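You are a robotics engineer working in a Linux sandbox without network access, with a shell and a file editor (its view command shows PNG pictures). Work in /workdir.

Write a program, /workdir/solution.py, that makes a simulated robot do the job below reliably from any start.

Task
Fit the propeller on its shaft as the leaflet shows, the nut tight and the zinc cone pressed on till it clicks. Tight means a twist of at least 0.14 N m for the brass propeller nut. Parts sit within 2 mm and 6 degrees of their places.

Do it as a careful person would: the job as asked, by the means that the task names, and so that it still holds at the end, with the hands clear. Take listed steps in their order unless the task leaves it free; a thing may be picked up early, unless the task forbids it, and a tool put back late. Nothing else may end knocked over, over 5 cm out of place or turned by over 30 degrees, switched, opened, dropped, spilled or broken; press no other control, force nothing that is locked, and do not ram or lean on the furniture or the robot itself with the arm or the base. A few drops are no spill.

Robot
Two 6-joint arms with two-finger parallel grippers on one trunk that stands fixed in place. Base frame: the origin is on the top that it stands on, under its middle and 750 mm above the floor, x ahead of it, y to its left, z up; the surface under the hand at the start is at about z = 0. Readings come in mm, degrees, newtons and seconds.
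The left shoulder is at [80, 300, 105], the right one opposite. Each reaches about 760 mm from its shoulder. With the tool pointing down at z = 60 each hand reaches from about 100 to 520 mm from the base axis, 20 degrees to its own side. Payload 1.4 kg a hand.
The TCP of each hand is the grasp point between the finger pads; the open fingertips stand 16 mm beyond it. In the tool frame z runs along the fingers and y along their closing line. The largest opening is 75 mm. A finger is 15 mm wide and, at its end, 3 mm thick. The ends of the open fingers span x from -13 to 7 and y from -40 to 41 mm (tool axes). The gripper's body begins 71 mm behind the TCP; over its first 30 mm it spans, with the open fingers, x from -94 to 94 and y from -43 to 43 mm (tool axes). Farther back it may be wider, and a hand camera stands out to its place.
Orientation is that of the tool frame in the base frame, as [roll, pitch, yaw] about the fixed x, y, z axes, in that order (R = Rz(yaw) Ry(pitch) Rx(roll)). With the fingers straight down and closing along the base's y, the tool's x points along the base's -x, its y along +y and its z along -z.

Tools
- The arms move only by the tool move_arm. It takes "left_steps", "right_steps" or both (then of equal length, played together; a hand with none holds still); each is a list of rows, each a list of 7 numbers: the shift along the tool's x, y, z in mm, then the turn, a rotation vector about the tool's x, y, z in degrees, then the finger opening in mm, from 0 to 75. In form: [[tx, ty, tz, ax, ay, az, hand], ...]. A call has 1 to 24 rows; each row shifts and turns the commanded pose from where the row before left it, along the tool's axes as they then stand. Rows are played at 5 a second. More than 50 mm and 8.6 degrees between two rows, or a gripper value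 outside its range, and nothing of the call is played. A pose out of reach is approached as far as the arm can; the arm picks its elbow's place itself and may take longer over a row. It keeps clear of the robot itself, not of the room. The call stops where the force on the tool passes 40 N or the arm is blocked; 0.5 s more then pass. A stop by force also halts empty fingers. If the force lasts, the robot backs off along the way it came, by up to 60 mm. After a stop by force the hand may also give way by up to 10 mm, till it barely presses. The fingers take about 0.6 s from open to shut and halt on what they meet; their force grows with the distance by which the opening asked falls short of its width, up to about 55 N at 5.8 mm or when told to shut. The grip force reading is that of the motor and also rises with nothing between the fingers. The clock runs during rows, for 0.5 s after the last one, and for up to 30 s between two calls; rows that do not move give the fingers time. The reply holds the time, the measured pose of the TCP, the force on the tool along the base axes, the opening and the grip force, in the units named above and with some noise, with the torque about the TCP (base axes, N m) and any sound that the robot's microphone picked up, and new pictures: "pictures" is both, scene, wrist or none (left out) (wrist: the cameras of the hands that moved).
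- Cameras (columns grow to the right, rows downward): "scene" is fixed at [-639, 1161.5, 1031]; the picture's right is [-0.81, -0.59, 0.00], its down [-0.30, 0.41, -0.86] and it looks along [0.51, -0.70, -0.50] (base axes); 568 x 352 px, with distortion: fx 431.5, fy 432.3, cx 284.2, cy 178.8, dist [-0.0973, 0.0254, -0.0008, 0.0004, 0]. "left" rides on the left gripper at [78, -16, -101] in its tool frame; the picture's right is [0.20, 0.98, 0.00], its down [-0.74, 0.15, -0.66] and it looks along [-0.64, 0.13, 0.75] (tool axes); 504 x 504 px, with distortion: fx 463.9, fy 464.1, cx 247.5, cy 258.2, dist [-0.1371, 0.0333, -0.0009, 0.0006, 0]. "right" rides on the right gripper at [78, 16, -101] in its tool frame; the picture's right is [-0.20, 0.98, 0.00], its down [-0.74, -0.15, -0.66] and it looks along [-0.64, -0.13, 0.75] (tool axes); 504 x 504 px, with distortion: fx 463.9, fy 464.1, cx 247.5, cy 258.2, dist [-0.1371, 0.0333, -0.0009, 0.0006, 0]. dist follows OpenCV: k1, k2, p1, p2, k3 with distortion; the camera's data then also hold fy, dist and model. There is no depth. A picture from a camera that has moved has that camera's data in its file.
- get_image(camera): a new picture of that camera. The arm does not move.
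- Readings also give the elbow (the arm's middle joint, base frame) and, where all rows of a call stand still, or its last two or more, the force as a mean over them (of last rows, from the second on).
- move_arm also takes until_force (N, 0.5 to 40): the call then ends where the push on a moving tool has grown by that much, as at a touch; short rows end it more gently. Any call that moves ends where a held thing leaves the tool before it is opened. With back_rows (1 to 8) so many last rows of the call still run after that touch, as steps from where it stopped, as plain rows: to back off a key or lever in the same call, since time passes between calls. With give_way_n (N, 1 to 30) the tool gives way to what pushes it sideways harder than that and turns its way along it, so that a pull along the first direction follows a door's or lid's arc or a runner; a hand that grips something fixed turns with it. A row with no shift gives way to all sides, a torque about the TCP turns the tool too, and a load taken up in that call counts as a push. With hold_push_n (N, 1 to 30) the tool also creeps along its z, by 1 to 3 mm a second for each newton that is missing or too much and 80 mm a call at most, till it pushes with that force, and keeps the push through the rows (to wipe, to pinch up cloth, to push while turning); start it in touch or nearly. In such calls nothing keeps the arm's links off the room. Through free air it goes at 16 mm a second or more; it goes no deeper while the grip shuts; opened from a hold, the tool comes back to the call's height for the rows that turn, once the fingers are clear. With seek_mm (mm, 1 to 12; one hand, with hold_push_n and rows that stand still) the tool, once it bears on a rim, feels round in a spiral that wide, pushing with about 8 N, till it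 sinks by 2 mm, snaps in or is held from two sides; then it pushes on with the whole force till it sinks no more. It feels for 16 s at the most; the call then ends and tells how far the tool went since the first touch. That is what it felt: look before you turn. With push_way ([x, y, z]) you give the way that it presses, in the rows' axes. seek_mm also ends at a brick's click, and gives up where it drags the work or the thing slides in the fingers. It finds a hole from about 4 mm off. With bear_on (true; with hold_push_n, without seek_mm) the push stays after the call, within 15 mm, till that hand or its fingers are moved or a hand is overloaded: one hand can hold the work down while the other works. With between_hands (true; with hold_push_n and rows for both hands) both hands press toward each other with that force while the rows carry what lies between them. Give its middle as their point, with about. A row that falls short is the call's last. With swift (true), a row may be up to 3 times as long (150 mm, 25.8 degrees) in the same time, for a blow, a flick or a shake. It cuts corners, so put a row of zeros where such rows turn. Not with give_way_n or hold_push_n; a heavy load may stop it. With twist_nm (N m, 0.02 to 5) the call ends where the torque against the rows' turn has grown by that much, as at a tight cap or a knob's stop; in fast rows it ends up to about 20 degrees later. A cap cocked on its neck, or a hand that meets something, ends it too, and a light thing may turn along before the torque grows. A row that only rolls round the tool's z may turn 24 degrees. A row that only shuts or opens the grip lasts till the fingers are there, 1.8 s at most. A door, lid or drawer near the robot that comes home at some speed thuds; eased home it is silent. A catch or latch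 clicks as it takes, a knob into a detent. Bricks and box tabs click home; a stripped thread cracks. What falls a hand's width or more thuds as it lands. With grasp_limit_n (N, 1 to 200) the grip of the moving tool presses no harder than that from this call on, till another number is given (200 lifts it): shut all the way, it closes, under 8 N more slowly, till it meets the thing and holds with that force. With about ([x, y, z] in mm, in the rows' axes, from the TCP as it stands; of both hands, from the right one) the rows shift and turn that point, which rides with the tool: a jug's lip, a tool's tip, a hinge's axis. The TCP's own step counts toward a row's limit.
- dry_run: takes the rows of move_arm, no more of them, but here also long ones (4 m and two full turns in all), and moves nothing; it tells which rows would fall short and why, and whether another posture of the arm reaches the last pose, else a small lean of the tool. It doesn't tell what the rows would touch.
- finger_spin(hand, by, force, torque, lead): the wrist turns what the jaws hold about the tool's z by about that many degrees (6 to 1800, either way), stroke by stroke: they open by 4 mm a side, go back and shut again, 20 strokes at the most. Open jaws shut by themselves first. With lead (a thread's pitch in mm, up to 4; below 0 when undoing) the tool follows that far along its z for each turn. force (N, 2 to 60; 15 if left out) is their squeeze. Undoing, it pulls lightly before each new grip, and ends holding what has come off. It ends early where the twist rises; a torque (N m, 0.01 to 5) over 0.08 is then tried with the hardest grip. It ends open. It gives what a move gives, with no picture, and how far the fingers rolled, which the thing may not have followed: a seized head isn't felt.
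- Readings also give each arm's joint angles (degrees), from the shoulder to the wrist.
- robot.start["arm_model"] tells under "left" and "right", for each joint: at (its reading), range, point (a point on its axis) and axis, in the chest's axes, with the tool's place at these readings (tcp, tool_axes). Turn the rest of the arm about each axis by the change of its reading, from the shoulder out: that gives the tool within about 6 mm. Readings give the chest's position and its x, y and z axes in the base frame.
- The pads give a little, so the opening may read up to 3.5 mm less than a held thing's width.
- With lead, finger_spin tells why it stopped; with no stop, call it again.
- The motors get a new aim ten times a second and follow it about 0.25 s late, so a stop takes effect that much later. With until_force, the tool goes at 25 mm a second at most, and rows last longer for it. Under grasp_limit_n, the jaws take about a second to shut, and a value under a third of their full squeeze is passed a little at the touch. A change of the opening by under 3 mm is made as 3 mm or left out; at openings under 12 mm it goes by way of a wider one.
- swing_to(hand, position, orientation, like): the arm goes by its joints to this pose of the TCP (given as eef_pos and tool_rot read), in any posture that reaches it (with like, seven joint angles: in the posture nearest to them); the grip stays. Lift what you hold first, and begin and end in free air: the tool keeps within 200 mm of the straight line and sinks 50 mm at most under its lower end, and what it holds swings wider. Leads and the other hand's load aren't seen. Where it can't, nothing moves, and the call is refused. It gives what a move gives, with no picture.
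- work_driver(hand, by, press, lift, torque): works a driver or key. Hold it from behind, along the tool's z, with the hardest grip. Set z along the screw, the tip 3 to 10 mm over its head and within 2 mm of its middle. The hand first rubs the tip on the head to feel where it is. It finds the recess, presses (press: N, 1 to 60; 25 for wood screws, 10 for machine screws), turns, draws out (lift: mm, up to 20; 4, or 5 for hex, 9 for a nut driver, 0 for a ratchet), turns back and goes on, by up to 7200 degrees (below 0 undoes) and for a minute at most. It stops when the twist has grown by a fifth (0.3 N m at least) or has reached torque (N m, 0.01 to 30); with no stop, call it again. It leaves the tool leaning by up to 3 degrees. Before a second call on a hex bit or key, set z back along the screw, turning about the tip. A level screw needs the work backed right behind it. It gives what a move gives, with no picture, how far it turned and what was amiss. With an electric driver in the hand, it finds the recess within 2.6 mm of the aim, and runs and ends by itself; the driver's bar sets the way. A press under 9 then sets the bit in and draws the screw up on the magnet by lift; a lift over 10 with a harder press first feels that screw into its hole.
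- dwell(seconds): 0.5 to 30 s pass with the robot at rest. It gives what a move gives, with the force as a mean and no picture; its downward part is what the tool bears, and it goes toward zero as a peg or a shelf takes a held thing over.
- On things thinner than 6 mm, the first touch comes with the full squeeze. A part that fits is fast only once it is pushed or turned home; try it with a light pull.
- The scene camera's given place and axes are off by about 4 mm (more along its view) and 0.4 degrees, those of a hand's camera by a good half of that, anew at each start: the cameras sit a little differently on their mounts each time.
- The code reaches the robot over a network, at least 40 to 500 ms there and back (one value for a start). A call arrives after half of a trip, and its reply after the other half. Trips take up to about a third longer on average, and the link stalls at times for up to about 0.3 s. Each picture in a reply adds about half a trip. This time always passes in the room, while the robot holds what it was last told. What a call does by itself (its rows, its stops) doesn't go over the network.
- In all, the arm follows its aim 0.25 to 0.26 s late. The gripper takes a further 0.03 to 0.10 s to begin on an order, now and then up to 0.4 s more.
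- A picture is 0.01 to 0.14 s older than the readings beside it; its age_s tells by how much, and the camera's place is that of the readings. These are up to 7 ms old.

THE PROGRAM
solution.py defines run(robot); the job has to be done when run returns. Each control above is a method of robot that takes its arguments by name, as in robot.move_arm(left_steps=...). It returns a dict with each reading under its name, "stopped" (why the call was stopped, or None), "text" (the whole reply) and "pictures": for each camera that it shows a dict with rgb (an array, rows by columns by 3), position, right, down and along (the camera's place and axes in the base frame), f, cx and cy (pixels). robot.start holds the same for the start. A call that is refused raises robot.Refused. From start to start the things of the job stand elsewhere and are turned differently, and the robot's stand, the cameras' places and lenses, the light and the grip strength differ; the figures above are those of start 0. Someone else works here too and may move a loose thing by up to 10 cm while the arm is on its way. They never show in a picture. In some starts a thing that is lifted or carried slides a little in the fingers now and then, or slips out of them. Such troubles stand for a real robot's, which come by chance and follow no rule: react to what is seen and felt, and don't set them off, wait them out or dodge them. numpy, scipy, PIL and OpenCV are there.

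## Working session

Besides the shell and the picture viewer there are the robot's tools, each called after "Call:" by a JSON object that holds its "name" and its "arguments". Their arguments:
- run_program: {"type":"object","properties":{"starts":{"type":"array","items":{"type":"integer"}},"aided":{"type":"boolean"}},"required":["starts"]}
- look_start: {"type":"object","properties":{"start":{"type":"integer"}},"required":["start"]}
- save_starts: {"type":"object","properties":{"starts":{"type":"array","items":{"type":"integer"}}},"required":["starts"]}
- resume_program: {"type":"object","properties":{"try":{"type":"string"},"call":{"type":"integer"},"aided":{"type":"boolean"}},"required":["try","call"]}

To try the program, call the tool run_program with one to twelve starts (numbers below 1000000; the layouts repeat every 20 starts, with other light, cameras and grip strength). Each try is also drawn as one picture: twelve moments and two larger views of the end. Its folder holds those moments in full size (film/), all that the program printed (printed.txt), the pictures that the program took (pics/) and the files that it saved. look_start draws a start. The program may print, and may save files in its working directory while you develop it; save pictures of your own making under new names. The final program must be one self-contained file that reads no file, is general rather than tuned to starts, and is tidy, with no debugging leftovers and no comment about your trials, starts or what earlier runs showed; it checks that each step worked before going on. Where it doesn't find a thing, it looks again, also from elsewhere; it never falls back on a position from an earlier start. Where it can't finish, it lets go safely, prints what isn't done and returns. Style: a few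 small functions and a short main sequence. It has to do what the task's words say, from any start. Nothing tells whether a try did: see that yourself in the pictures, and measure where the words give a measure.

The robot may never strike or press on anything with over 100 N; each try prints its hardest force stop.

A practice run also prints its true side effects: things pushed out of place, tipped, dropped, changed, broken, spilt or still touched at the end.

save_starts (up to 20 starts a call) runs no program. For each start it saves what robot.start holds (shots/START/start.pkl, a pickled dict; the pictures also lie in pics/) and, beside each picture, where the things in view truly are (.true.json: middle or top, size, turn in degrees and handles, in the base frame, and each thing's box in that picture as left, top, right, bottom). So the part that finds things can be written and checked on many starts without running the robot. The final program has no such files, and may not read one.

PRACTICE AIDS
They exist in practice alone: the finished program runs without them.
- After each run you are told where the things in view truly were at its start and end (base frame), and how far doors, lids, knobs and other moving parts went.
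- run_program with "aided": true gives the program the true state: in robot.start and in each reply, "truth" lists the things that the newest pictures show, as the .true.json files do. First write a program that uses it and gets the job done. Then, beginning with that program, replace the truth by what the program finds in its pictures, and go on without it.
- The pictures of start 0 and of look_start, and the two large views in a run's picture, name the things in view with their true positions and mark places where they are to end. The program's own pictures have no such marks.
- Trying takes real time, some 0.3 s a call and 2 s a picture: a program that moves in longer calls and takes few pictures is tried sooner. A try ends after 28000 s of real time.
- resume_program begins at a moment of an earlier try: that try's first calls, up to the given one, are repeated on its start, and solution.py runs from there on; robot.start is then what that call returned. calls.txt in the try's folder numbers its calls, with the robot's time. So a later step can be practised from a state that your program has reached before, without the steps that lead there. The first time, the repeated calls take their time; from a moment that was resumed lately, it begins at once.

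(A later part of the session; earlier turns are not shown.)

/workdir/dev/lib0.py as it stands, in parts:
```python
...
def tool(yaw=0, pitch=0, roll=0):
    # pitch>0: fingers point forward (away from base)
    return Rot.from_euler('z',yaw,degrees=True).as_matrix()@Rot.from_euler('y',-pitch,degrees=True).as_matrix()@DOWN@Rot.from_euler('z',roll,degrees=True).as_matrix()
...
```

Call:
{"name": "run_program", "arguments": {"starts": [0], "aided": true}}

```text
start 0: the program ran to its end; ended at 18 s after 11 calls; force stops 0; side effects: none; picture: runs/003_start0/film.png
truly, at the start (base frame, mm): propeller shaft stand middle [287.0, 51.0, 80.0], turned -179.0 degrees; brass thrust washer middle [286.0, -121.0, 14.0], turned 174.0 degrees; white propeller middle [269.0, 270.0, 37.0], turned -90.0 degrees; orange drive sleeve middle [300.0, -331.0, 36.0], turned 62.0 degrees; steel spacer middle [378.0, -282.0, 13.0], turned -134.0 degrees; brass propeller nut middle [161.0, -173.0, 15.0], turned -61.0 degrees; zinc nose cone middle [369.0, -353.0, 21.0], turned 72.0 degrees; propeller board middle [266.0, 279.0, 11.0], turned -90.0 degrees; hardware board middle [265.0, -221.0, 11.0], turned -90.0 degrees; propeller leaflet middle [536.0, 49.0, 133.0], turned -88.0 degrees; spark plug block middle [174.0, -645.0, 15.0], turned -180.0 degrees
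truly, at the end (base frame, mm): propeller shaft stand middle [287.0, 51.0, 80.0], turned -179.0 degrees; brass thrust washer middle [286.0, -121.0, 14.0], turned 174.0 degrees; white propeller middle [269.0, 270.0, 37.0], turned -90.0 degrees; orange drive sleeve middle [300.0, -331.0, 36.0], turned 62.0 degrees; steel spacer middle [378.0, -282.0, 13.0], turned -134.0 degrees; brass propeller nut middle [161.0, -173.0, 15.0], turned -61.0 degrees; zinc nose cone middle [369.0, -353.0, 21.0], turned 72.0 degrees; hardware board middle [265.0, -221.0, 11.0], turned -90.0 degrees; propeller board middle [266.0, 279.0, 11.0], turned -90.0 degrees; propeller leaflet middle [557.0, 53.0, 133.0], turned -91.0 degrees
['Refused', 'start']
right t 1.0 cmd [ 300. -250.  260.] err [ 71.3 -35.1 -95.9] rot [-0.  -0.   0.3] F [0.9, -0.2, -1.1] J [2.3, 19.6, 0.0, 72.6, 87.8, 89.8, 2.4]
right t 3.2 cmd [ 330. -120.  260.] err [ 68.2 -35.1 -96.2] rot [-0.1 -0.1 -0.4] F [0.9, 0.5, 0.6] J [22.7, 12.9, 0.0, 81.2, 66.2, 86.1, -11.1]
t: 3.2
left_eef_pos: [399.2, 297.1, 121.4]
left_tool_rot: [-179.7, 0.4, -179.8]
left_contact_force: [-0.2, -0.2, 0.3]
left_mean force: [0.17, -0.5, -0.05]
left_ft_torque: [0.0, -0.01, 0.02]
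left_gripper_width: 75.0
left_grip_force: 0.0
left_joint angles: [0.3, 24.6, 0.0, 75.3, 79.7, 89.7, 0.5]
left_elbow: [190.0, 299.0, 345.1]
right_eef_pos: [398.2, -155.1, 163.8]
right_tool_rot: [-179.9, 20.0, -145.4]
right_contact_force: [0.9, 0.5, 0.6]
right_mean force: [1.2, 0.46, 0.67]
right_ft_torque: [0.0, 0.01, -0.02]
right_gripper_width: 75.0
right_grip_force: 0.0
right_joint angles: [22.7, 12.9, 0.0, 81.2, 66.2, 86.1, -11.1]
right_elbow: [133.1, -269.0, 362.0]
right joints allow a turn about the tool's z of: [130.0, -110.0]
chest position: [0.0, 0.0, 105.0]
chest axes: [[1.0, 0.0, 0.0], [0.0, 1.0, 0.0], [0.0, 0.0, 1.0]]
right t 4.9 cmd [390. -30. 230.] err [ 70.2 -33.6 -93.7] rot [ 0.3 -0.3  0.4] F [-2.3, -2.0, -1.4] J [30.7, 36.5, 0.0, 53.5, 69.6, 91.7, 5.0]
right t 6.3 cmd [400. -30. 170.] err [ 69.9 -35.  -87.8] rot [-0.  -0.8  0.1] F [-3.3, 0.3, 7.4] J [31.3, 31.9, 0.0, 74.2, 49.6, 99.2, 19.2]
right t 8.0 cmd [ 300. -200.  220.] err [  97.4   11.6 -110.6] rot [  0.8 -13.5   2.4] F [-0.3, 0.7, 0.7] J [15.8, 35.3, 0.0, 63.3, 87.7, 88.0, 13.2]
right t 9.7 cmd [ 240. -230.  160.] err [ 111.9   11.9 -122.4] rot [  1.  -13.2   2.5] F [-0.3, 0.5, 0.5] J [12.1, 39.2, 0.0, 79.5, 82.7, 85.8, 8.6]
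left t 10.8 cmd [300. 250. 260.] err [ 64.4  31.6 -92.7] rot [-0.   0.2 -0.2] F [2.1, 0.7, -0.3] J [2.9, 17.9, 0.0, 74.1, 87.8, 89.7, 2.9]
left t 12.6 cmd [400. 140. 220.] err [ 63.8  30.7 -91.3] rot [-0.2  0.2 -0.2] F [1.2, -0.4, 0.6] J [17.9, 25.4, 0.0, 72.4, 62.6, 92.3, 7.3]
left t 14.0 cmd [400. 140. 160.] err [ 65.9  32.7 -88. ] rot [ 0.4 -0.9  0.3] F [-1.4, -0.6, 5.1] J [18.0, 25.1, 0.0, 85.9, 48.5, 93.4, 7.5]
left t 16.5 cmd [250. 150. 230.] err [ 64.3  29.9 -94.3] rot [-0.3 -0.3  0.1] F [0.3, 0.0, 1.2] J [30.2, 19.2, 0.0, 82.1, 87.7, 93.2, -19.4]
left t 17.4 cmd [240. 280. 160.] err [  74.3 -100.1  -24.3] rot [ -8.9 -19.1 -49.4] F [1.1, -0.8, 1.3] J [30.2, 19.2, 0.0, 82.1, 87.7, 93.2, -19.4]
```

```bash
cd /workdir; ls runs/003_start0 runs/003_start0/pics runs/003_start0/film; cat runs/003_start0/calls.txt | cut -c1-200; cat > dev/mont.py <<'EOF'
import sys
from PIL import Image, ImageDraw
def mont(files,out,cols=3,scale=1.0):
    ims=[Image.open(f).convert('RGB') for f in files]
    ims=[i.resize((int(i.width*scale),int(i.height*scale)),Image.LANCZOS) for i in ims]
    w=max(i.width for i in ims);h=max(i.height for i in ims)
    rows=(len(ims)+cols-1)//cols
    W=Image.new('RGB',(w*cols,h*rows))
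    for j,(i,f) in enumerate(zip(ims,files)):
        ImageDraw.Draw(i).text((3,3),'/'.join(f.split('/')[-3:]).replace('pics/',''),fill=(255,255,0))
        W.paste(i,((j%cols)*w,(j//cols)*h))
    W.save(out)
if __name__=='__main__':
    mont(sys.argv[4:],sys.argv[1],int(sys.argv[2]),float(sys.argv[3]))
EOF
python3 dev/mont.py pics/m.png 3 1 $(ls runs/003_start0/pics/*.png | grep -v 000_ | head -9)
```

```text
runs/003_start0:
calls.txt
film
film.png
pics
printed.txt
solution.py

runs/003_start0/film:
00_0s.png
01_0s.png
02_6s.png
03_6s.png
04_6s.png
05_13s.png
06_13s.png
07_17s.png
08_17s.png
09_17s.png
10_18s.png
11_18s.png

runs/003_start0/pics:
000_left.json
000_left.png
000_right.json
000_right.png
000_scene.json
000_scene.png
002_right.json
002_right.png
003_right.json
003_right.png
004_right.json
004_right.png
006_right.json
006_right.png
007_right.json
007_right.png
009_left.json
009_left.png
011_left.json
011_left.png
012_left.json
012_left.png
013_left.json
013_left.png
013_scene.json
013_scene.png
1 1.0 s move_arm
2 3.2 s move_arm
3 4.9 s move_arm
4 6.3 s move_arm
5 8.0 s move_arm
6 9.7 s move_arm
7 10.8 s move_arm
8 12.6 s move_arm
9 14.0 s move_arm
10 16.5 s move_arm
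11 17.4 s move_arm
```

View /workdir/pics/m.png

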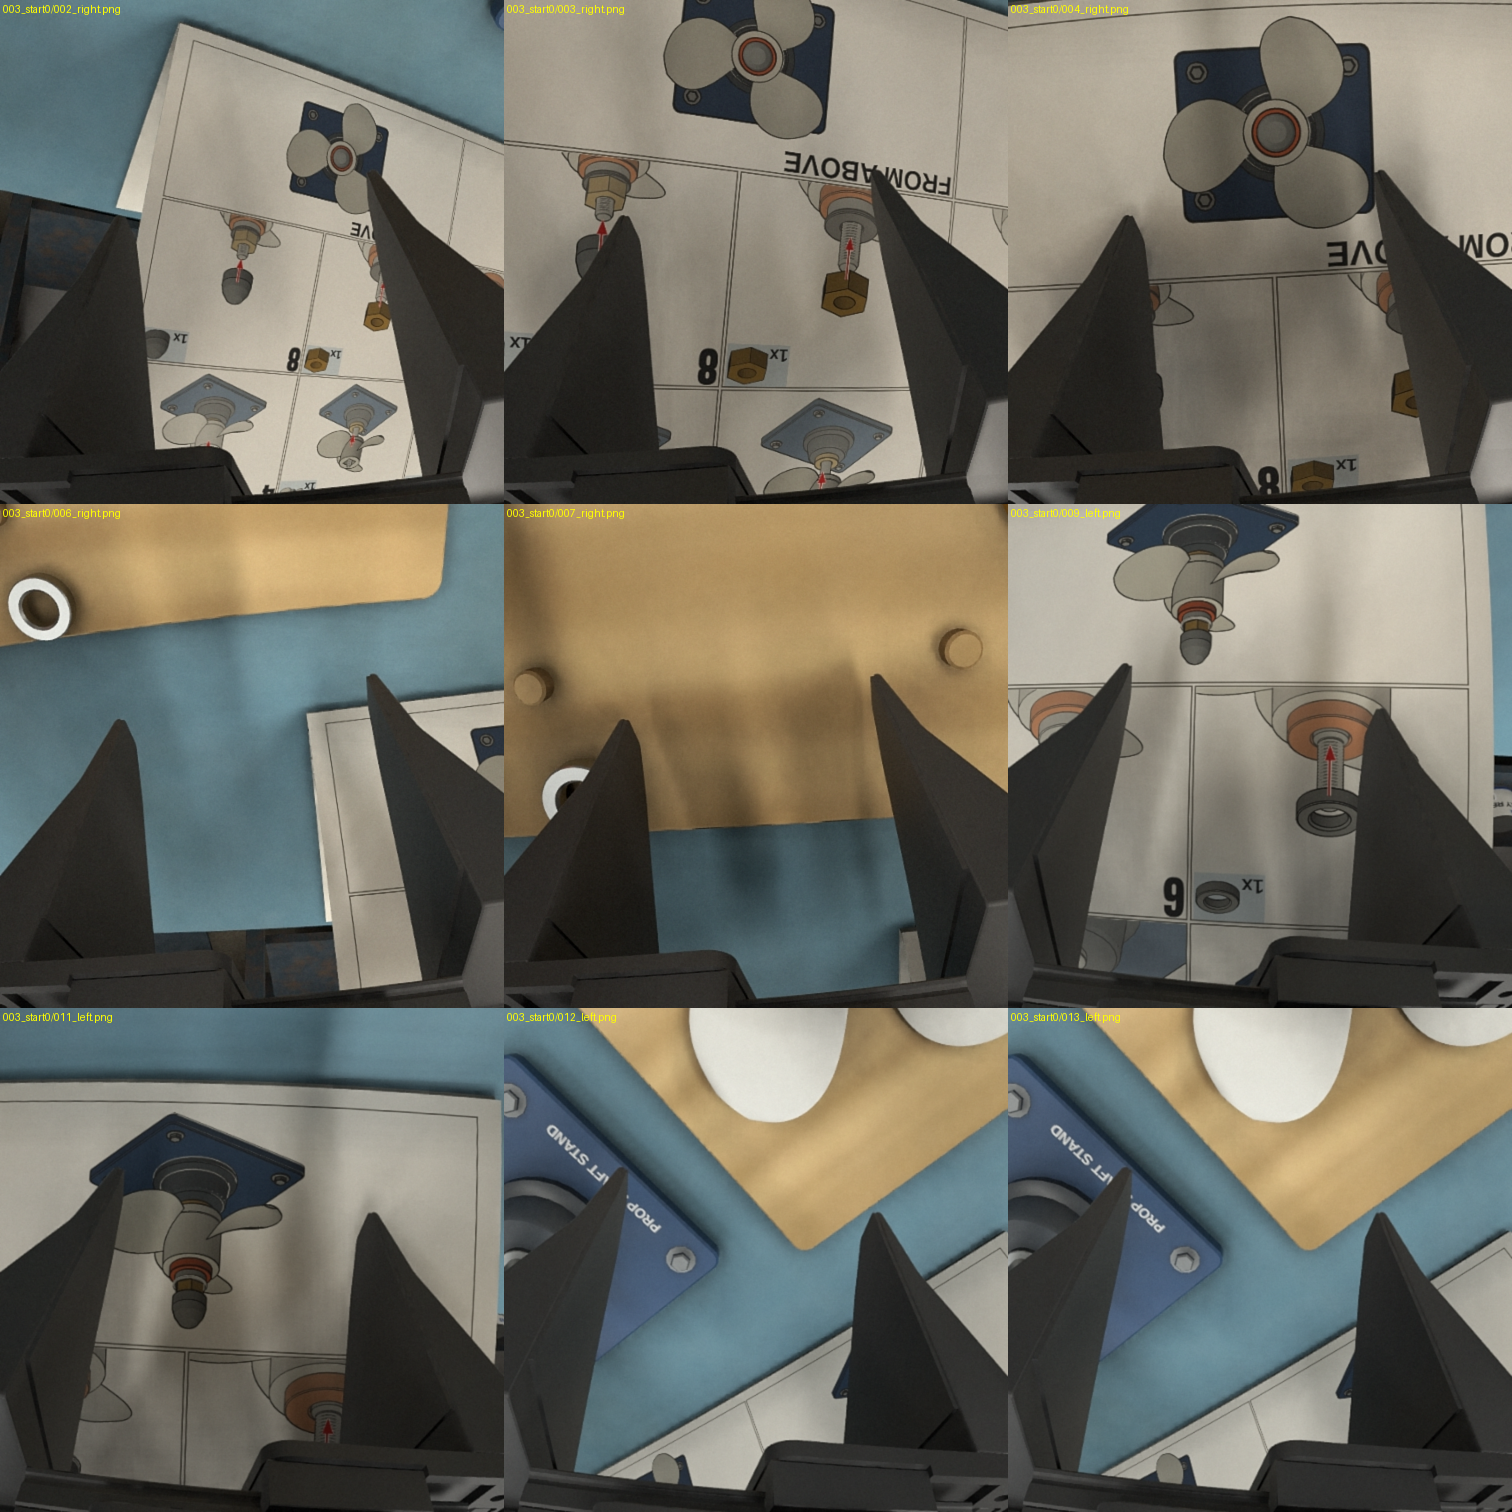

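```bash
cd /workdir; cat > dev/kin.py <<'EOF'
import numpy as np
from scipy.spatial.transform import Rotation as Rot
from scipy.optimize import least_squares
IDX=[0,1,3,4,5,6]
def rotm(a,deg):
    t=np.radians(deg);K=np.array([[0,-a[2],a[1]],[a[2],0,-a[0]],[-a[1],a[0],0]])
    return np.eye(3)+np.sin(t)*K+(1-np.cos(t))*K@K
class Kin:
    def __init__(s,start,side):
        m=start['arm_model'][side]
        s.at=np.array(m['at'])[IDX]; s.rng=np.array(m['range'])[IDX]
        s.pt=np.array(m['point'])[IDX]+np.array(start['chest position']); ax=np.array(m['axis'])[IDX]; s.ax=ax/np.linalg.norm(ax,axis=1)[:,None]
        s.tcp=np.array(m['tcp'])+np.array(start['chest position']); s.R0=Rot.from_matrix(np.array(m['tool_axes']).T).as_matrix()
    def fk(s,q,full=False):
        R=np.eye(3);t=np.zeros(3);pts=[];axs=[]
        for i in range(6):
            pts.append(R@s.pt[i]+t);axs.append(R@s.ax[i])
            Ri=rotm(s.ax[i],q[i]-s.at[i]); t=t+R@(s.pt[i]-Ri@s.pt[i]); R=R@Ri
        if full: return R@s.tcp+t,R@s.R0,np.array(pts),np.array(axs)
        return R@s.tcp+t,R@s.R0
    def ik(s,p,R,q0=None):
        q=np.array(s.at if q0 is None else q0,float)
        for it in range(40):
            pp,RR,pts,axs=s.fk(q,True)
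            e=np.r_[p-pp,200*Rot.from_matrix(R@RR.T).as_rotvec()]
            if np.abs(e).max()<0.05: break
            J=np.r_[np.cross(axs,pp-pts).T,200*axs.T]
            dq=np.degrees(np.linalg.solve(J.T@J+25*np.eye(6),J.T@e))
            q+=dq*min(1,25/np.abs(dq).max())
        margin=np.minimum(q-s.rng[:,0],s.rng[:,1]-q).min()
        return q,(margin if np.abs(e).max()<1 else -99)
EOF
python3 -c "
import sys;sys.path.insert(0,'dev')
from kin import *;from lib0 import *
import pickle
st=pickle.load(open('shots/0/start.pkl','rb'))
K=Kin(st,'right')
print(K.fk([22.7, 12.9,  81.2, 66.2, 86.1, -11.1]))
print('max z by pitch and radial distance')
for pitch in [-40,-30,-20,-10,0,5,10,15,20,25,30,40,50,60,75,90]:
    out=[]
    for r in [100,150,200,250,300,350,400,450,500,550,600]:
        zs=[z for z in range(0,500,5) if K.ik(np.array([60+r,-300,z]),tool(0,pitch))[1]>0]
        out.append('%3d-%3d'%(min(zs),max(zs)) if zs else '   -   ')
    print('%4d'%pitch,' '.join(out))
"

```

```text
(array([ 398.37144344, -155.32432092,  163.76653373]), array([[-0.7741258 , -0.56576354,  0.28397336],
       [-0.53198331,  0.82456513,  0.19257752],
       [-0.34310787, -0.00198986, -0.9392939 ]]))
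max z by pitch and radial distance
 -40   0- 85   0- 75   0- 45   0-  5    -       -       -       -       -       -       -   
 -30   0-100   0- 95   0- 80   0- 55   0- 10    -       -       -       -       -       -   
 -20   0-115   0-120   0-115   0-100   0- 70   0- 25    -       -       -       -       -   
 -10   0-130   0-145   0-145   0-140   0-120   0- 90   0- 35    -       -       -       -   
   0   0-145   0-165   0-175   0-175   0-165   0-145   0-110   0- 50    -       -       -   
   5   0-155   0-180   0-195   0-195   0-190   0-170   0-140   0- 90    -       -       -   
  10   0-165   0-195   0-210   0-215   0-210   0-195   0-170   0-125   0- 50    -       -   
  15   0-180   0-210   0-230   0-235   0-235   0-225   0-200   0-160   0- 95    -       -   
  20   0-190   0-225   0-250   0-255   0-255   0-250   0-225   0-190   0-135   0- 30    -   
  25   0-205   0-245   0-270   0-280   0-280   0-275   0-255   0-220   0-170   0- 90    -   
  30   0-225   0-265   0-290   0-300   0-305   0-300   0-280   0-250   0-205   0-135   0- 15
  40  20-265   0-310   0-335   0-350   0-350   0-345   0-330   0-305   0-265   0-210   0-130
  50  95-315  10-355   0-385   0-395   0-400   0-395   0-380   0-355   0-320   0-275   0-210
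  60 155-370 100-410  35-435  20-445   0-445   0-440   0-425   0-400   0-370   0-330   0-280
  75 230-465 195-490 130-495  85-495  65-495   0-495   0-490   0-470   0-445   0-415   0-370
  90 305-495 275-495 220-495 150-495 140-495  85-495  75-495  55-495  20-495   0-490   0-450
```

```bash
cd /workdir; cat > dev/lib1.py <<'EOF'
import numpy as np, pickle, cv2, time
from scipy.spatial.transform import Rotation as Rot
def Rm(rpy): return Rot.from_euler('xyz', rpy, degrees=True).as_matrix()
def rv(R): return Rot.from_matrix(R).as_rotvec(degrees=True)
def Rv(v): return Rot.from_rotvec(v,degrees=True).as_matrix()
DOWN = np.diag([-1.,1,-1])
def tool(yaw=0, pitch=0, roll=0):
    return Rv([0,0,yaw])@Rv([0,-pitch,0])@DOWN@Rv([0,0,roll])
IDX=[0,1,3,4,5,6]
def rotm(a,deg):
    t=np.radians(deg);K=np.array([[0,-a[2],a[1]],[a[2],0,-a[0]],[-a[1],a[0],0]])
    return np.eye(3)+np.sin(t)*K+(1-np.cos(t))*K@K
class Kin:
    def __init__(s,start,side):
        m=start['arm_model'][side]
        s.at=np.array(m['at'])[IDX]; s.rng=np.array(m['range'])[IDX]
        s.pt=np.array(m['point'])[IDX]+np.array(start['chest position']); ax=np.array(m['axis'])[IDX]; s.ax=ax/np.linalg.norm(ax,axis=1)[:,None]
        s.tcp=np.array(m['tcp'])+np.array(start['chest position']); s.R0=Rot.from_matrix(np.array(m['tool_axes']).T).as_matrix()
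    def fk(s,q,full=False):
        R=np.eye(3);t=np.zeros(3);pts=[];axs=[]
        for i in range(6):
            pts.append(R@s.pt[i]+t);axs.append(R@s.ax[i])
            Ri=rotm(s.ax[i],q[i]-s.at[i]); t=t+R@(s.pt[i]-Ri@s.pt[i]); R=R@Ri
        if full: return R@s.tcp+t,R@s.R0,np.array(pts),np.array(axs)
        return R@s.tcp+t,R@s.R0
    def ik(s,p,R,q0=None):
        q=np.array(s.at if q0 is None else q0,float)
        for it in range(40):
            pp,RR,pts,axs=s.fk(q,True)
            e=np.r_[p-pp,200*Rot.from_matrix(R@RR.T).as_rotvec()]
            if np.abs(e).max()<0.05: break
            J=np.r_[np.cross(axs,pp-pts).T,200*axs.T]
            dq=np.degrees(np.linalg.solve(J.T@J+25*np.eye(6),J.T@e))
            q+=dq*min(1,25/np.abs(dq).max())
        margin=np.minimum(q-s.rng[:,0],s.rng[:,1]-q).min()
        return q,(margin if np.abs(e).max()<1 else -99)
LOG=[]
class Arm:
    def __init__(s, robot, side):
        s.r=robot; s.side=side; s.last=robot.start; s.w=75; s.K=Kin(robot.start,side) if 'arm_model' in robot.start else None
    def pos(s): return np.array(s.last[s.side+'_eef_pos'],float)
    def rot(s): return Rm(s.last[s.side+'_tool_rot'])
    def q(s): return np.array(s.last[s.side+'_joint angles'])[IDX]
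    def go(s,p,R=None,w=None,step=40,ang=8,hold=0,**kw):
        R0=s.rot();p0=s.pos()
        R=R0 if R is None else R; w=s.w if w is None else w; p=np.array(p,float)
        if s.K is not None:
            q,m=s.K.ik(p,R,s.q())
            if m<0: print('UNREACHABLE',p,q.round(),m); return None
        v=rv(R0.T@R)
        n=int(max(1,np.ceil(np.linalg.norm(p-p0)/step),np.ceil(np.linalg.norm(v)/ang)))
        rows=[];Rc=R0; d=(p-p0)/n
        for i in range(n):
            rows.append([*map(float,Rc.T@d),*map(float,v/n),float(w)])
            Rc=Rc@Rv(v/n)
        rows+=[[0,0,0,0,0,0,float(w)]]*hold
        pics=kw.pop('pictures',None)
        while rows:
            k=dict(kw)
            if len(rows)<=24 and pics: k['pictures']=pics
            s.last=s.r.move_arm(**{s.side+'_steps':rows[:24]},**k); rows=rows[24:]
            if s.last['stopped']: print('STOP',s.last['stopped']); break
        s.w=w
        print(s.side,'t',s.last['t'],'cmd',p.round(1),'err',(s.pos()-p).round(1),'rot',rv(s.rot()@R.T).round(1),'F',s.last[s.side+'_contact_force'],'w',s.last[s.side+'_gripper_width'],'J',s.q())
        if pics: LOG.append(s.last)
        return s.last
def truth(r,name):
    T=r['truth']
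    if isinstance(T,dict): T=T.get('things',T)
    for t in T:
        if name in t['name']: return t
EOF
cat dev/lib1.py > solution.py; cat >> solution.py <<'EOF'
def run(robot):
    L=Arm(robot,'left'); R=Arm(robot,'right')
    print(type(robot.start['truth']), str(robot.start['truth'])[:300])
    R.go([330,-280,240],tool(0,25))
    R.go([300,-30,330],tool(10,45),hold=2,pictures='wrist')
    R.go([340,-50,330],tool(0,42),hold=2,pictures='wrist')
    R.go([380,-40,310],tool(0,40),hold=2,pictures='wrist')
    R.go([380,40,310],tool(10,45),hold=2,pictures='wrist')
    R.go([300,-250,250],tool(0,25),hold=2,pictures='wrist')
    R.go([200,-230,200],tool(10,15),hold=2,pictures='wrist')
    R.go([160,-240,140],tool(10,0),hold=2,pictures='wrist')
    R.go([200,-330,140],tool(0,0),hold=2,pictures='wrist')
    L.go([330,280,240],tool(0,25))
    L.go([380,150,310],tool(0,40),hold=2,pictures='wrist')
    L.go([230,150,200],tool(-45,15),hold=2,pictures='wrist')
    L.go([230,130,140],tool(-50,30),hold=2,pictures='wrist')
    L.go([240,280,160],tool(0,0),hold=2,pictures='wrist')
    pickle.dump(LOG,open('log.pkl','wb'))
EOF
```

```text
(no output)
```

Call:
{"name": "run_program", "arguments": {"starts": [0], "aided": true}}

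```text
start 0: the program ran to its end; ended at 21 s after 11 calls; force stops 0; side effects: none; picture: runs/004_start0/film.png
truly, at the start (base frame, mm): propeller shaft stand middle [287.0, 51.0, 80.0], turned -179.0 degrees; brass thrust washer middle [286.0, -121.0, 14.0], turned 174.0 degrees; white propeller middle [269.0, 270.0, 37.0], turned -90.0 degrees; orange drive sleeve middle [300.0, -331.0, 36.0], turned 62.0 degrees; steel spacer middle [378.0, -282.0, 13.0], turned -134.0 degrees; brass propeller nut middle [161.0, -173.0, 15.0], turned -61.0 degrees; zinc nose cone middle [369.0, -353.0, 21.0], turned 72.0 degrees; propeller board middle [266.0, 279.0, 11.0], turned -90.0 degrees; hardware board middle [265.0, -221.0, 11.0], turned -90.0 degrees; propeller leaflet middle [536.0, 49.0, 133.0], turned -88.0 degrees; spark plug block middle [174.0, -645.0, 15.0], turned -180.0 degrees
truly, at the end (base frame, mm): propeller shaft stand middle [287.0, 51.0, 80.0], turned -179.0 degrees; brass thrust washer middle [286.0, -121.0, 14.0], turned 174.0 degrees; white propeller middle [269.0, 270.0, 37.0], turned -90.0 degrees; orange drive sleeve middle [300.0, -331.0, 36.0], turned 62.0 degrees; steel spacer middle [378.0, -282.0, 13.0], turned -134.0 degrees; brass propeller nut middle [161.0, -173.0, 15.0], turned -61.0 degrees; zinc nose cone middle [369.0, -353.0, 21.0], turned 72.0 degrees; propeller board middle [266.0, 279.0, 11.0], turned -90.0 degrees; hardware board middle [265.0, -221.0, 11.0], turned -90.0 degrees; spark plug block middle [174.0, -645.0, 15.0], turned -180.0 degrees; propeller leaflet middle [536.0, 49.0, 133.0], turned -88.0 degrees
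<class 'list'> [{'name': 'propeller shaft stand', 'centre': [287.0, 51.0, 80.0], 'size': [160.0, 140.0, 160.0], 'yaw': -179.0, 'tilt': 0, 'foot_top_z': [0.0, 160.0]}, {'name': 'brass thrust washer', 'centre': [286.0, -121.0, 14.0], 'size': [38.0, 38.0, 9.0], 'yaw': 174.0, 'tilt': 0, 'foot_top_z': [9.0, 18.0]}, {'n
right t 1.4 cmd [ 330. -280.  240.] err [ 1.2  0.5 -1. ] rot [0.3 0.2 0.3] F [0.4, -0.5, -1.4] w 75.0 J [ 4.7 -7.9 86.  77.1 91.6  4. ]
right t 3.8 cmd [300. -30. 330.] err [-1.3  0.1 -0.3] rot [-0.1 -0.1  0.1] F [-0.7, -1.5, -1.9] w 75.0 J [ 59.   12.6  46.4  87.6 122.3  38.9]
UNREACHABLE [340. -50. 330.] [ 51.  28.  20. 103. 121.  43.] -14.713060906271082
UNREACHABLE [380. -40. 310.] [ 46.  34.  17.  99. 118.  39.] -99
UNREACHABLE [380.  40. 310.] [ 54.  46.  -0.  98. 120.  34.] -99
right t 6.1 cmd [ 300. -250.  250.] err [-1.8 -0.8  0.9] rot [-0.3 -0.1 -0.6] F [1.3, 0.0, 1.4] w 75.0 J [ 13.6 -12.4  86.6  81.4  96.3  12.9]
right t 7.8 cmd [ 200. -230.  200.] err [ 2.4  0.3 -0.4] rot [-0.1 -0.3  0.4] F [0.8, -0.1, 0.4] w 75.0 J [ 26.6 -25.3 105.8  84.8  94.4  15.5]
right t 9.2 cmd [ 160. -240.  140.] err [-2.  -0.7  0.5] rot [-0.2  0.3 -0.2] F [0.2, 1.4, 1.0] w 75.0 J [ 25.2 -25.1 120.5  84.9  90.   15.5]
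right t 10.9 cmd [ 200. -330.  140.] err [-2.1  1.8 -1.6] rot [ 0.1 -0.1 -0.5] F [0.2, 0.1, -0.5] w 75.0 J [ -9.1 -19.3 117.5  81.8  89.9  -8.6]
left t 12.4 cmd [330. 280. 240.] err [ 1.2  0.6 -0.3] rot [-0.1  0.2 -0.2] F [0.7, 0.4, 1.1] w 75.0 J [ 4.5 -7.9 85.8 77.3 91.7  3.9]
left t 14.2 cmd [380. 150. 310.] err [-0.1 -0.9 -1.2] rot [ 0.2 -0.  -0.1] F [1.1, 0.6, 0.8] w 75.0 J [ 31.6   6.4  58.8  79.3 109.8  25. ]
left t 16.7 cmd [230. 150. 200.] err [ 1.9 -1.2  0.4] rot [-0.4 -0.4  0.6] F [0.7, -0.8, 0.2] w 75.0 J [ 41.3 -11.4  96.7  79.2  89.1  -3. ]
left t 18.1 cmd [230. 130. 140.] err [-1.9  1.8  0.3] rot [0.6 0.3 0.4] F [0.3, -0.5, 0.2] w 75.0 J [ 44.1 -25.1 122.7  53.2  87.4  -4.9]
left t 20.8 cmd [240. 280. 160.] err [ 1.7 -1.8 -1.6] rot [-0.7 -0.4 -1.1] F [-1.4, -0.3, -0.6] w 75.0 J [  5.2  -9.8 105.8  83.5  89.3   4.1]
```

```bash
cd /workdir; python3 dev/mont.py pics/m.png 3 1 $(ls runs/004_start0/pics/*.png | grep -v 000_ | head -9); ls runs/004_start0
```

```text
calls.txt
film
film.png
log.pkl
pics
printed.txt
solution.py
```

View /workdir/pics/m.png

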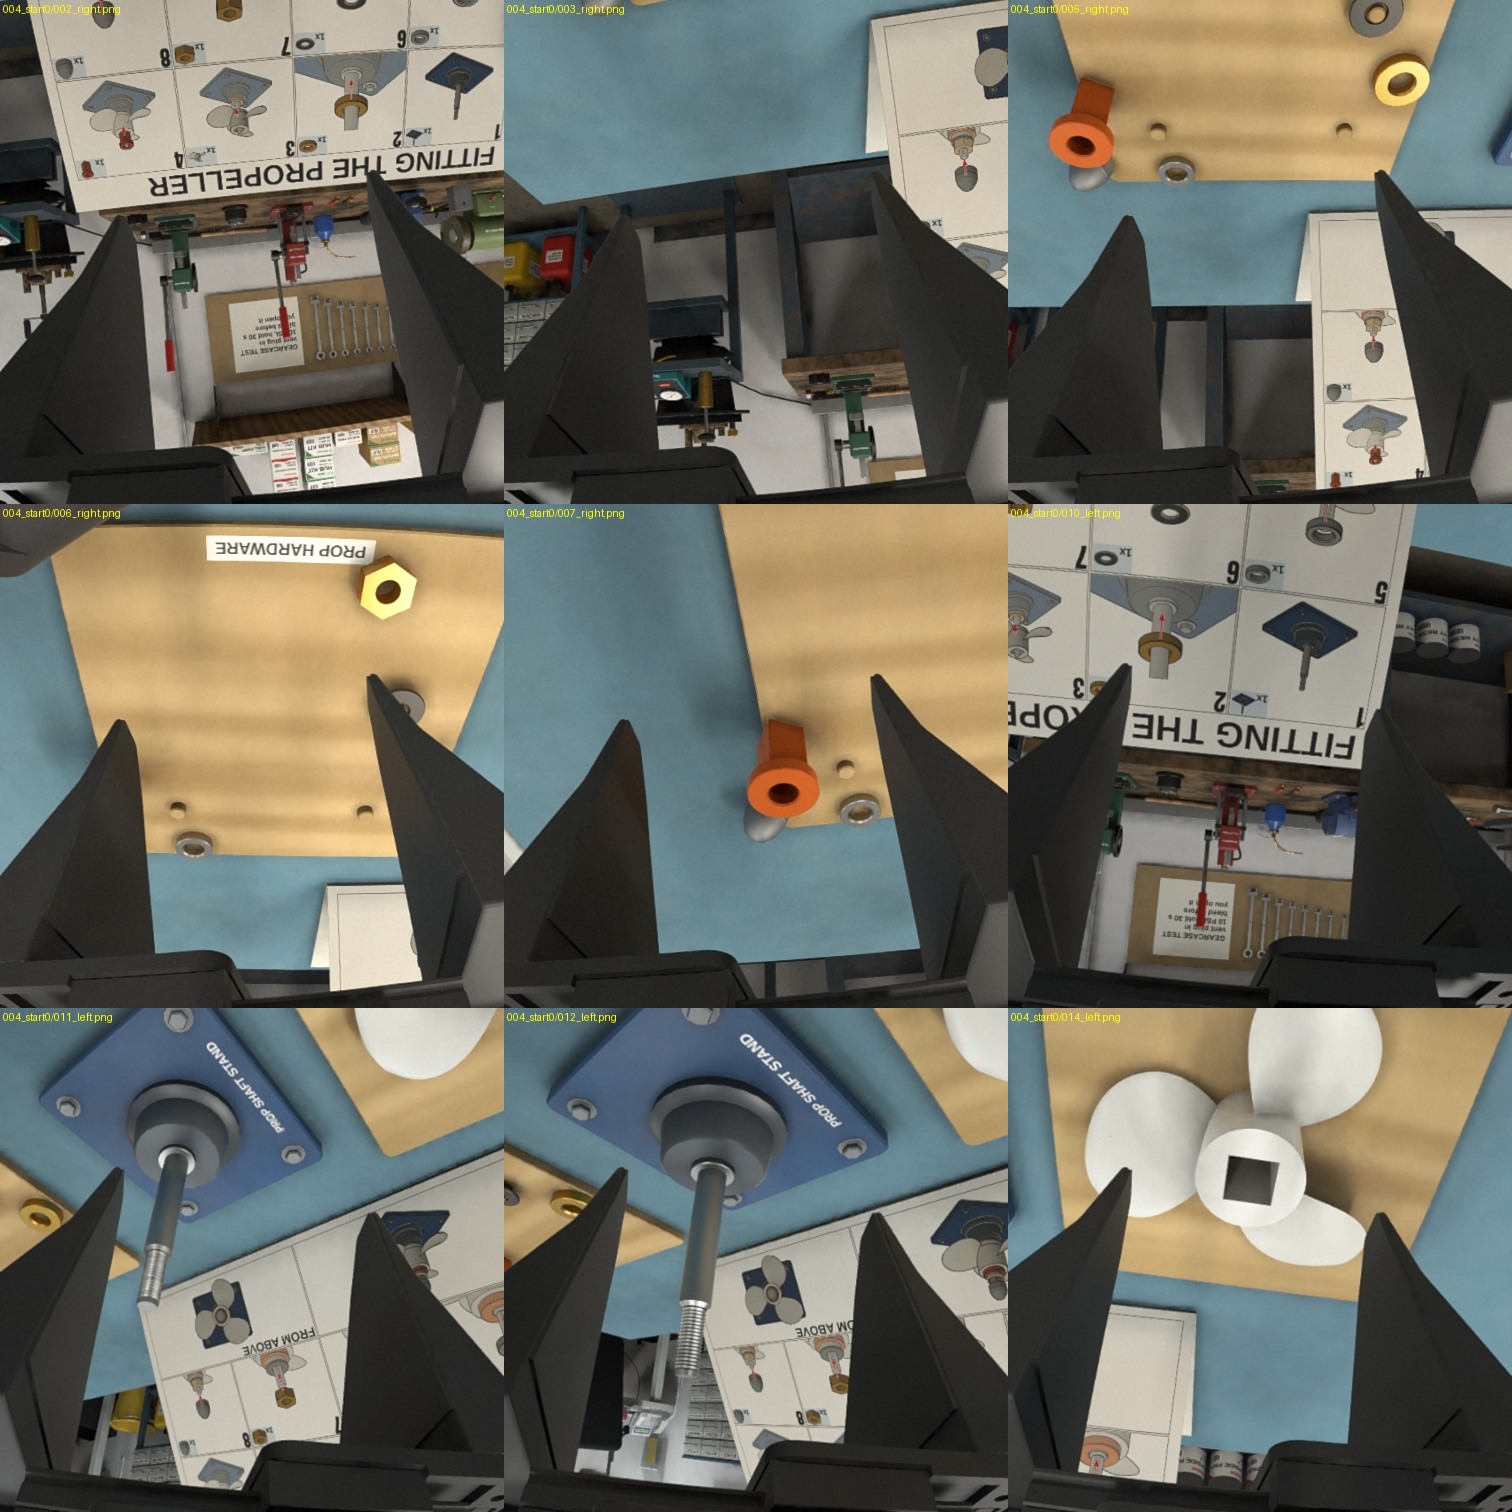

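```bash
cd /workdir; python3 -c "
from PIL import Image
P='runs/004_start0/pics/'
def c(f,box,s): 
    i=Image.open(f).convert('RGB').crop(box).rotate(180); return i.resize((int(i.width*s),int(i.height*s)),Image.LANCZOS)
W=Image.new('RGB',(1600,1400))
W.paste(c(P+'002_right.png',(40,0,504,200),3.2),(0,0))
W.paste(c(P+'012_left.png',(130,60,300,440),2),(0,640))
W.paste(c(P+'011_left.png',(110,200,200,330),5),(350,640))
W.paste(c('runs/003_start0/pics/011_left.png',(70,90,320,340),3),(820,640))
W.save('pics/m.png')
"
```

```text
(no output)
```

View /workdir/pics/m.png

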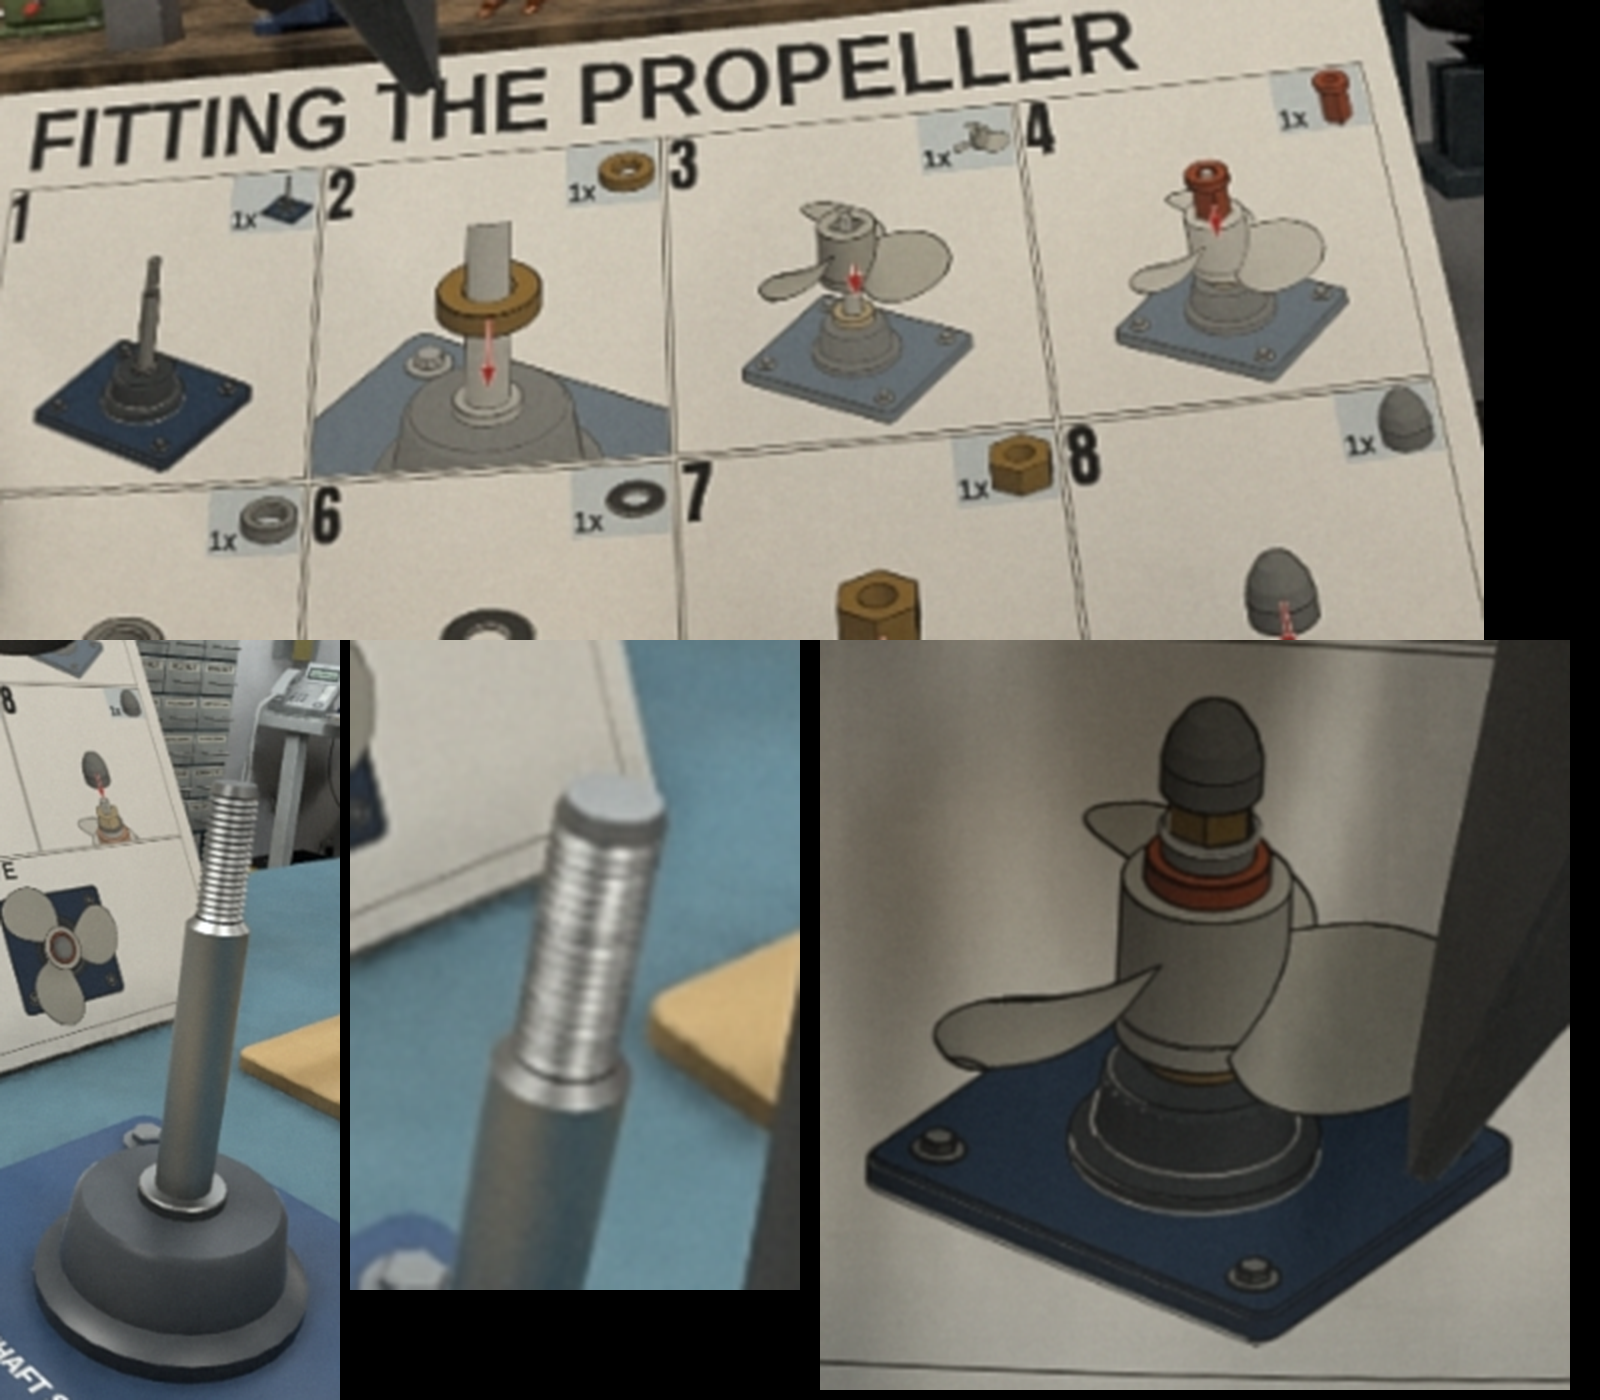

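```bash
cd /workdir; pip list 2>/dev/null | head -40; cat > dev/ov.py <<'EOF'
import sys,pickle;sys.path.insert(0,'dev')
from lib1 import *
def proj(c,P):
    P=np.asarray(P,float)-c['position']; z=P@c['along']; x=P@c['right']/z; y=P@c['down']/z
    k1,k2,p1,p2,k3=c['dist']; r2=x*x+y*y; f=1+r2*(k1+r2*(k2+r2*k3))
    return np.stack([c['f']*(x*f+2*p1*x*y+p2*(r2+2*x*x))+c['cx'], c['fy']*(y*f+p1*(r2+2*y*y)+2*p2*x*y)+c['cy']],-1)
def circ(c,r,z,n=48):
    a=np.linspace(0,2*np.pi,n); return np.c_[c[0]+r*np.cos(a),c[1]+r*np.sin(a),np.full(n,z)]
def poly(im,c,P,col):
    if ((P-c['position'])@c['along']).min()<20: return
    uv=proj(c,P)
    if np.abs(uv).max()<900: cv2.polylines(im,[np.int32(uv*16)],False,col,1,cv2.LINE_AA,4)
if __name__=='__main__':
  L=pickle.load(open(sys.argv[1],'rb')); ims=[]
  for r in L:
    for n,c in r['pictures'].items():
        im=c['rgb'].copy()
        for t in r['truth']:
            C=t['centre']
            if 'stand' in t['name']:
                poly(im,c,circ(C,6,160),(255,0,0)); poly(im,c,circ(C,8,48),(255,0,0))
            if t.get('size',[99])[0]<50: poly(im,c,circ(C,t['size'][0]/2,t['foot_top_z'][1]),(255,0,0))
            if 'box' in t: cv2.rectangle(im,tuple(t['box'][:2]),tuple(t['box'][2:]),(0,255,0),1)
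        ims.append(im)
  ims=[ims[i] for i in [2,3,4,6,7,8]]
  cv2.imwrite('pics/m.png',np.vstack([np.hstack(ims[:3]),np.hstack(ims[3:])])[...,::-1])
EOF
python3 dev/ov.py runs/004_start0/log.pkl
```

```text
(no output)
```

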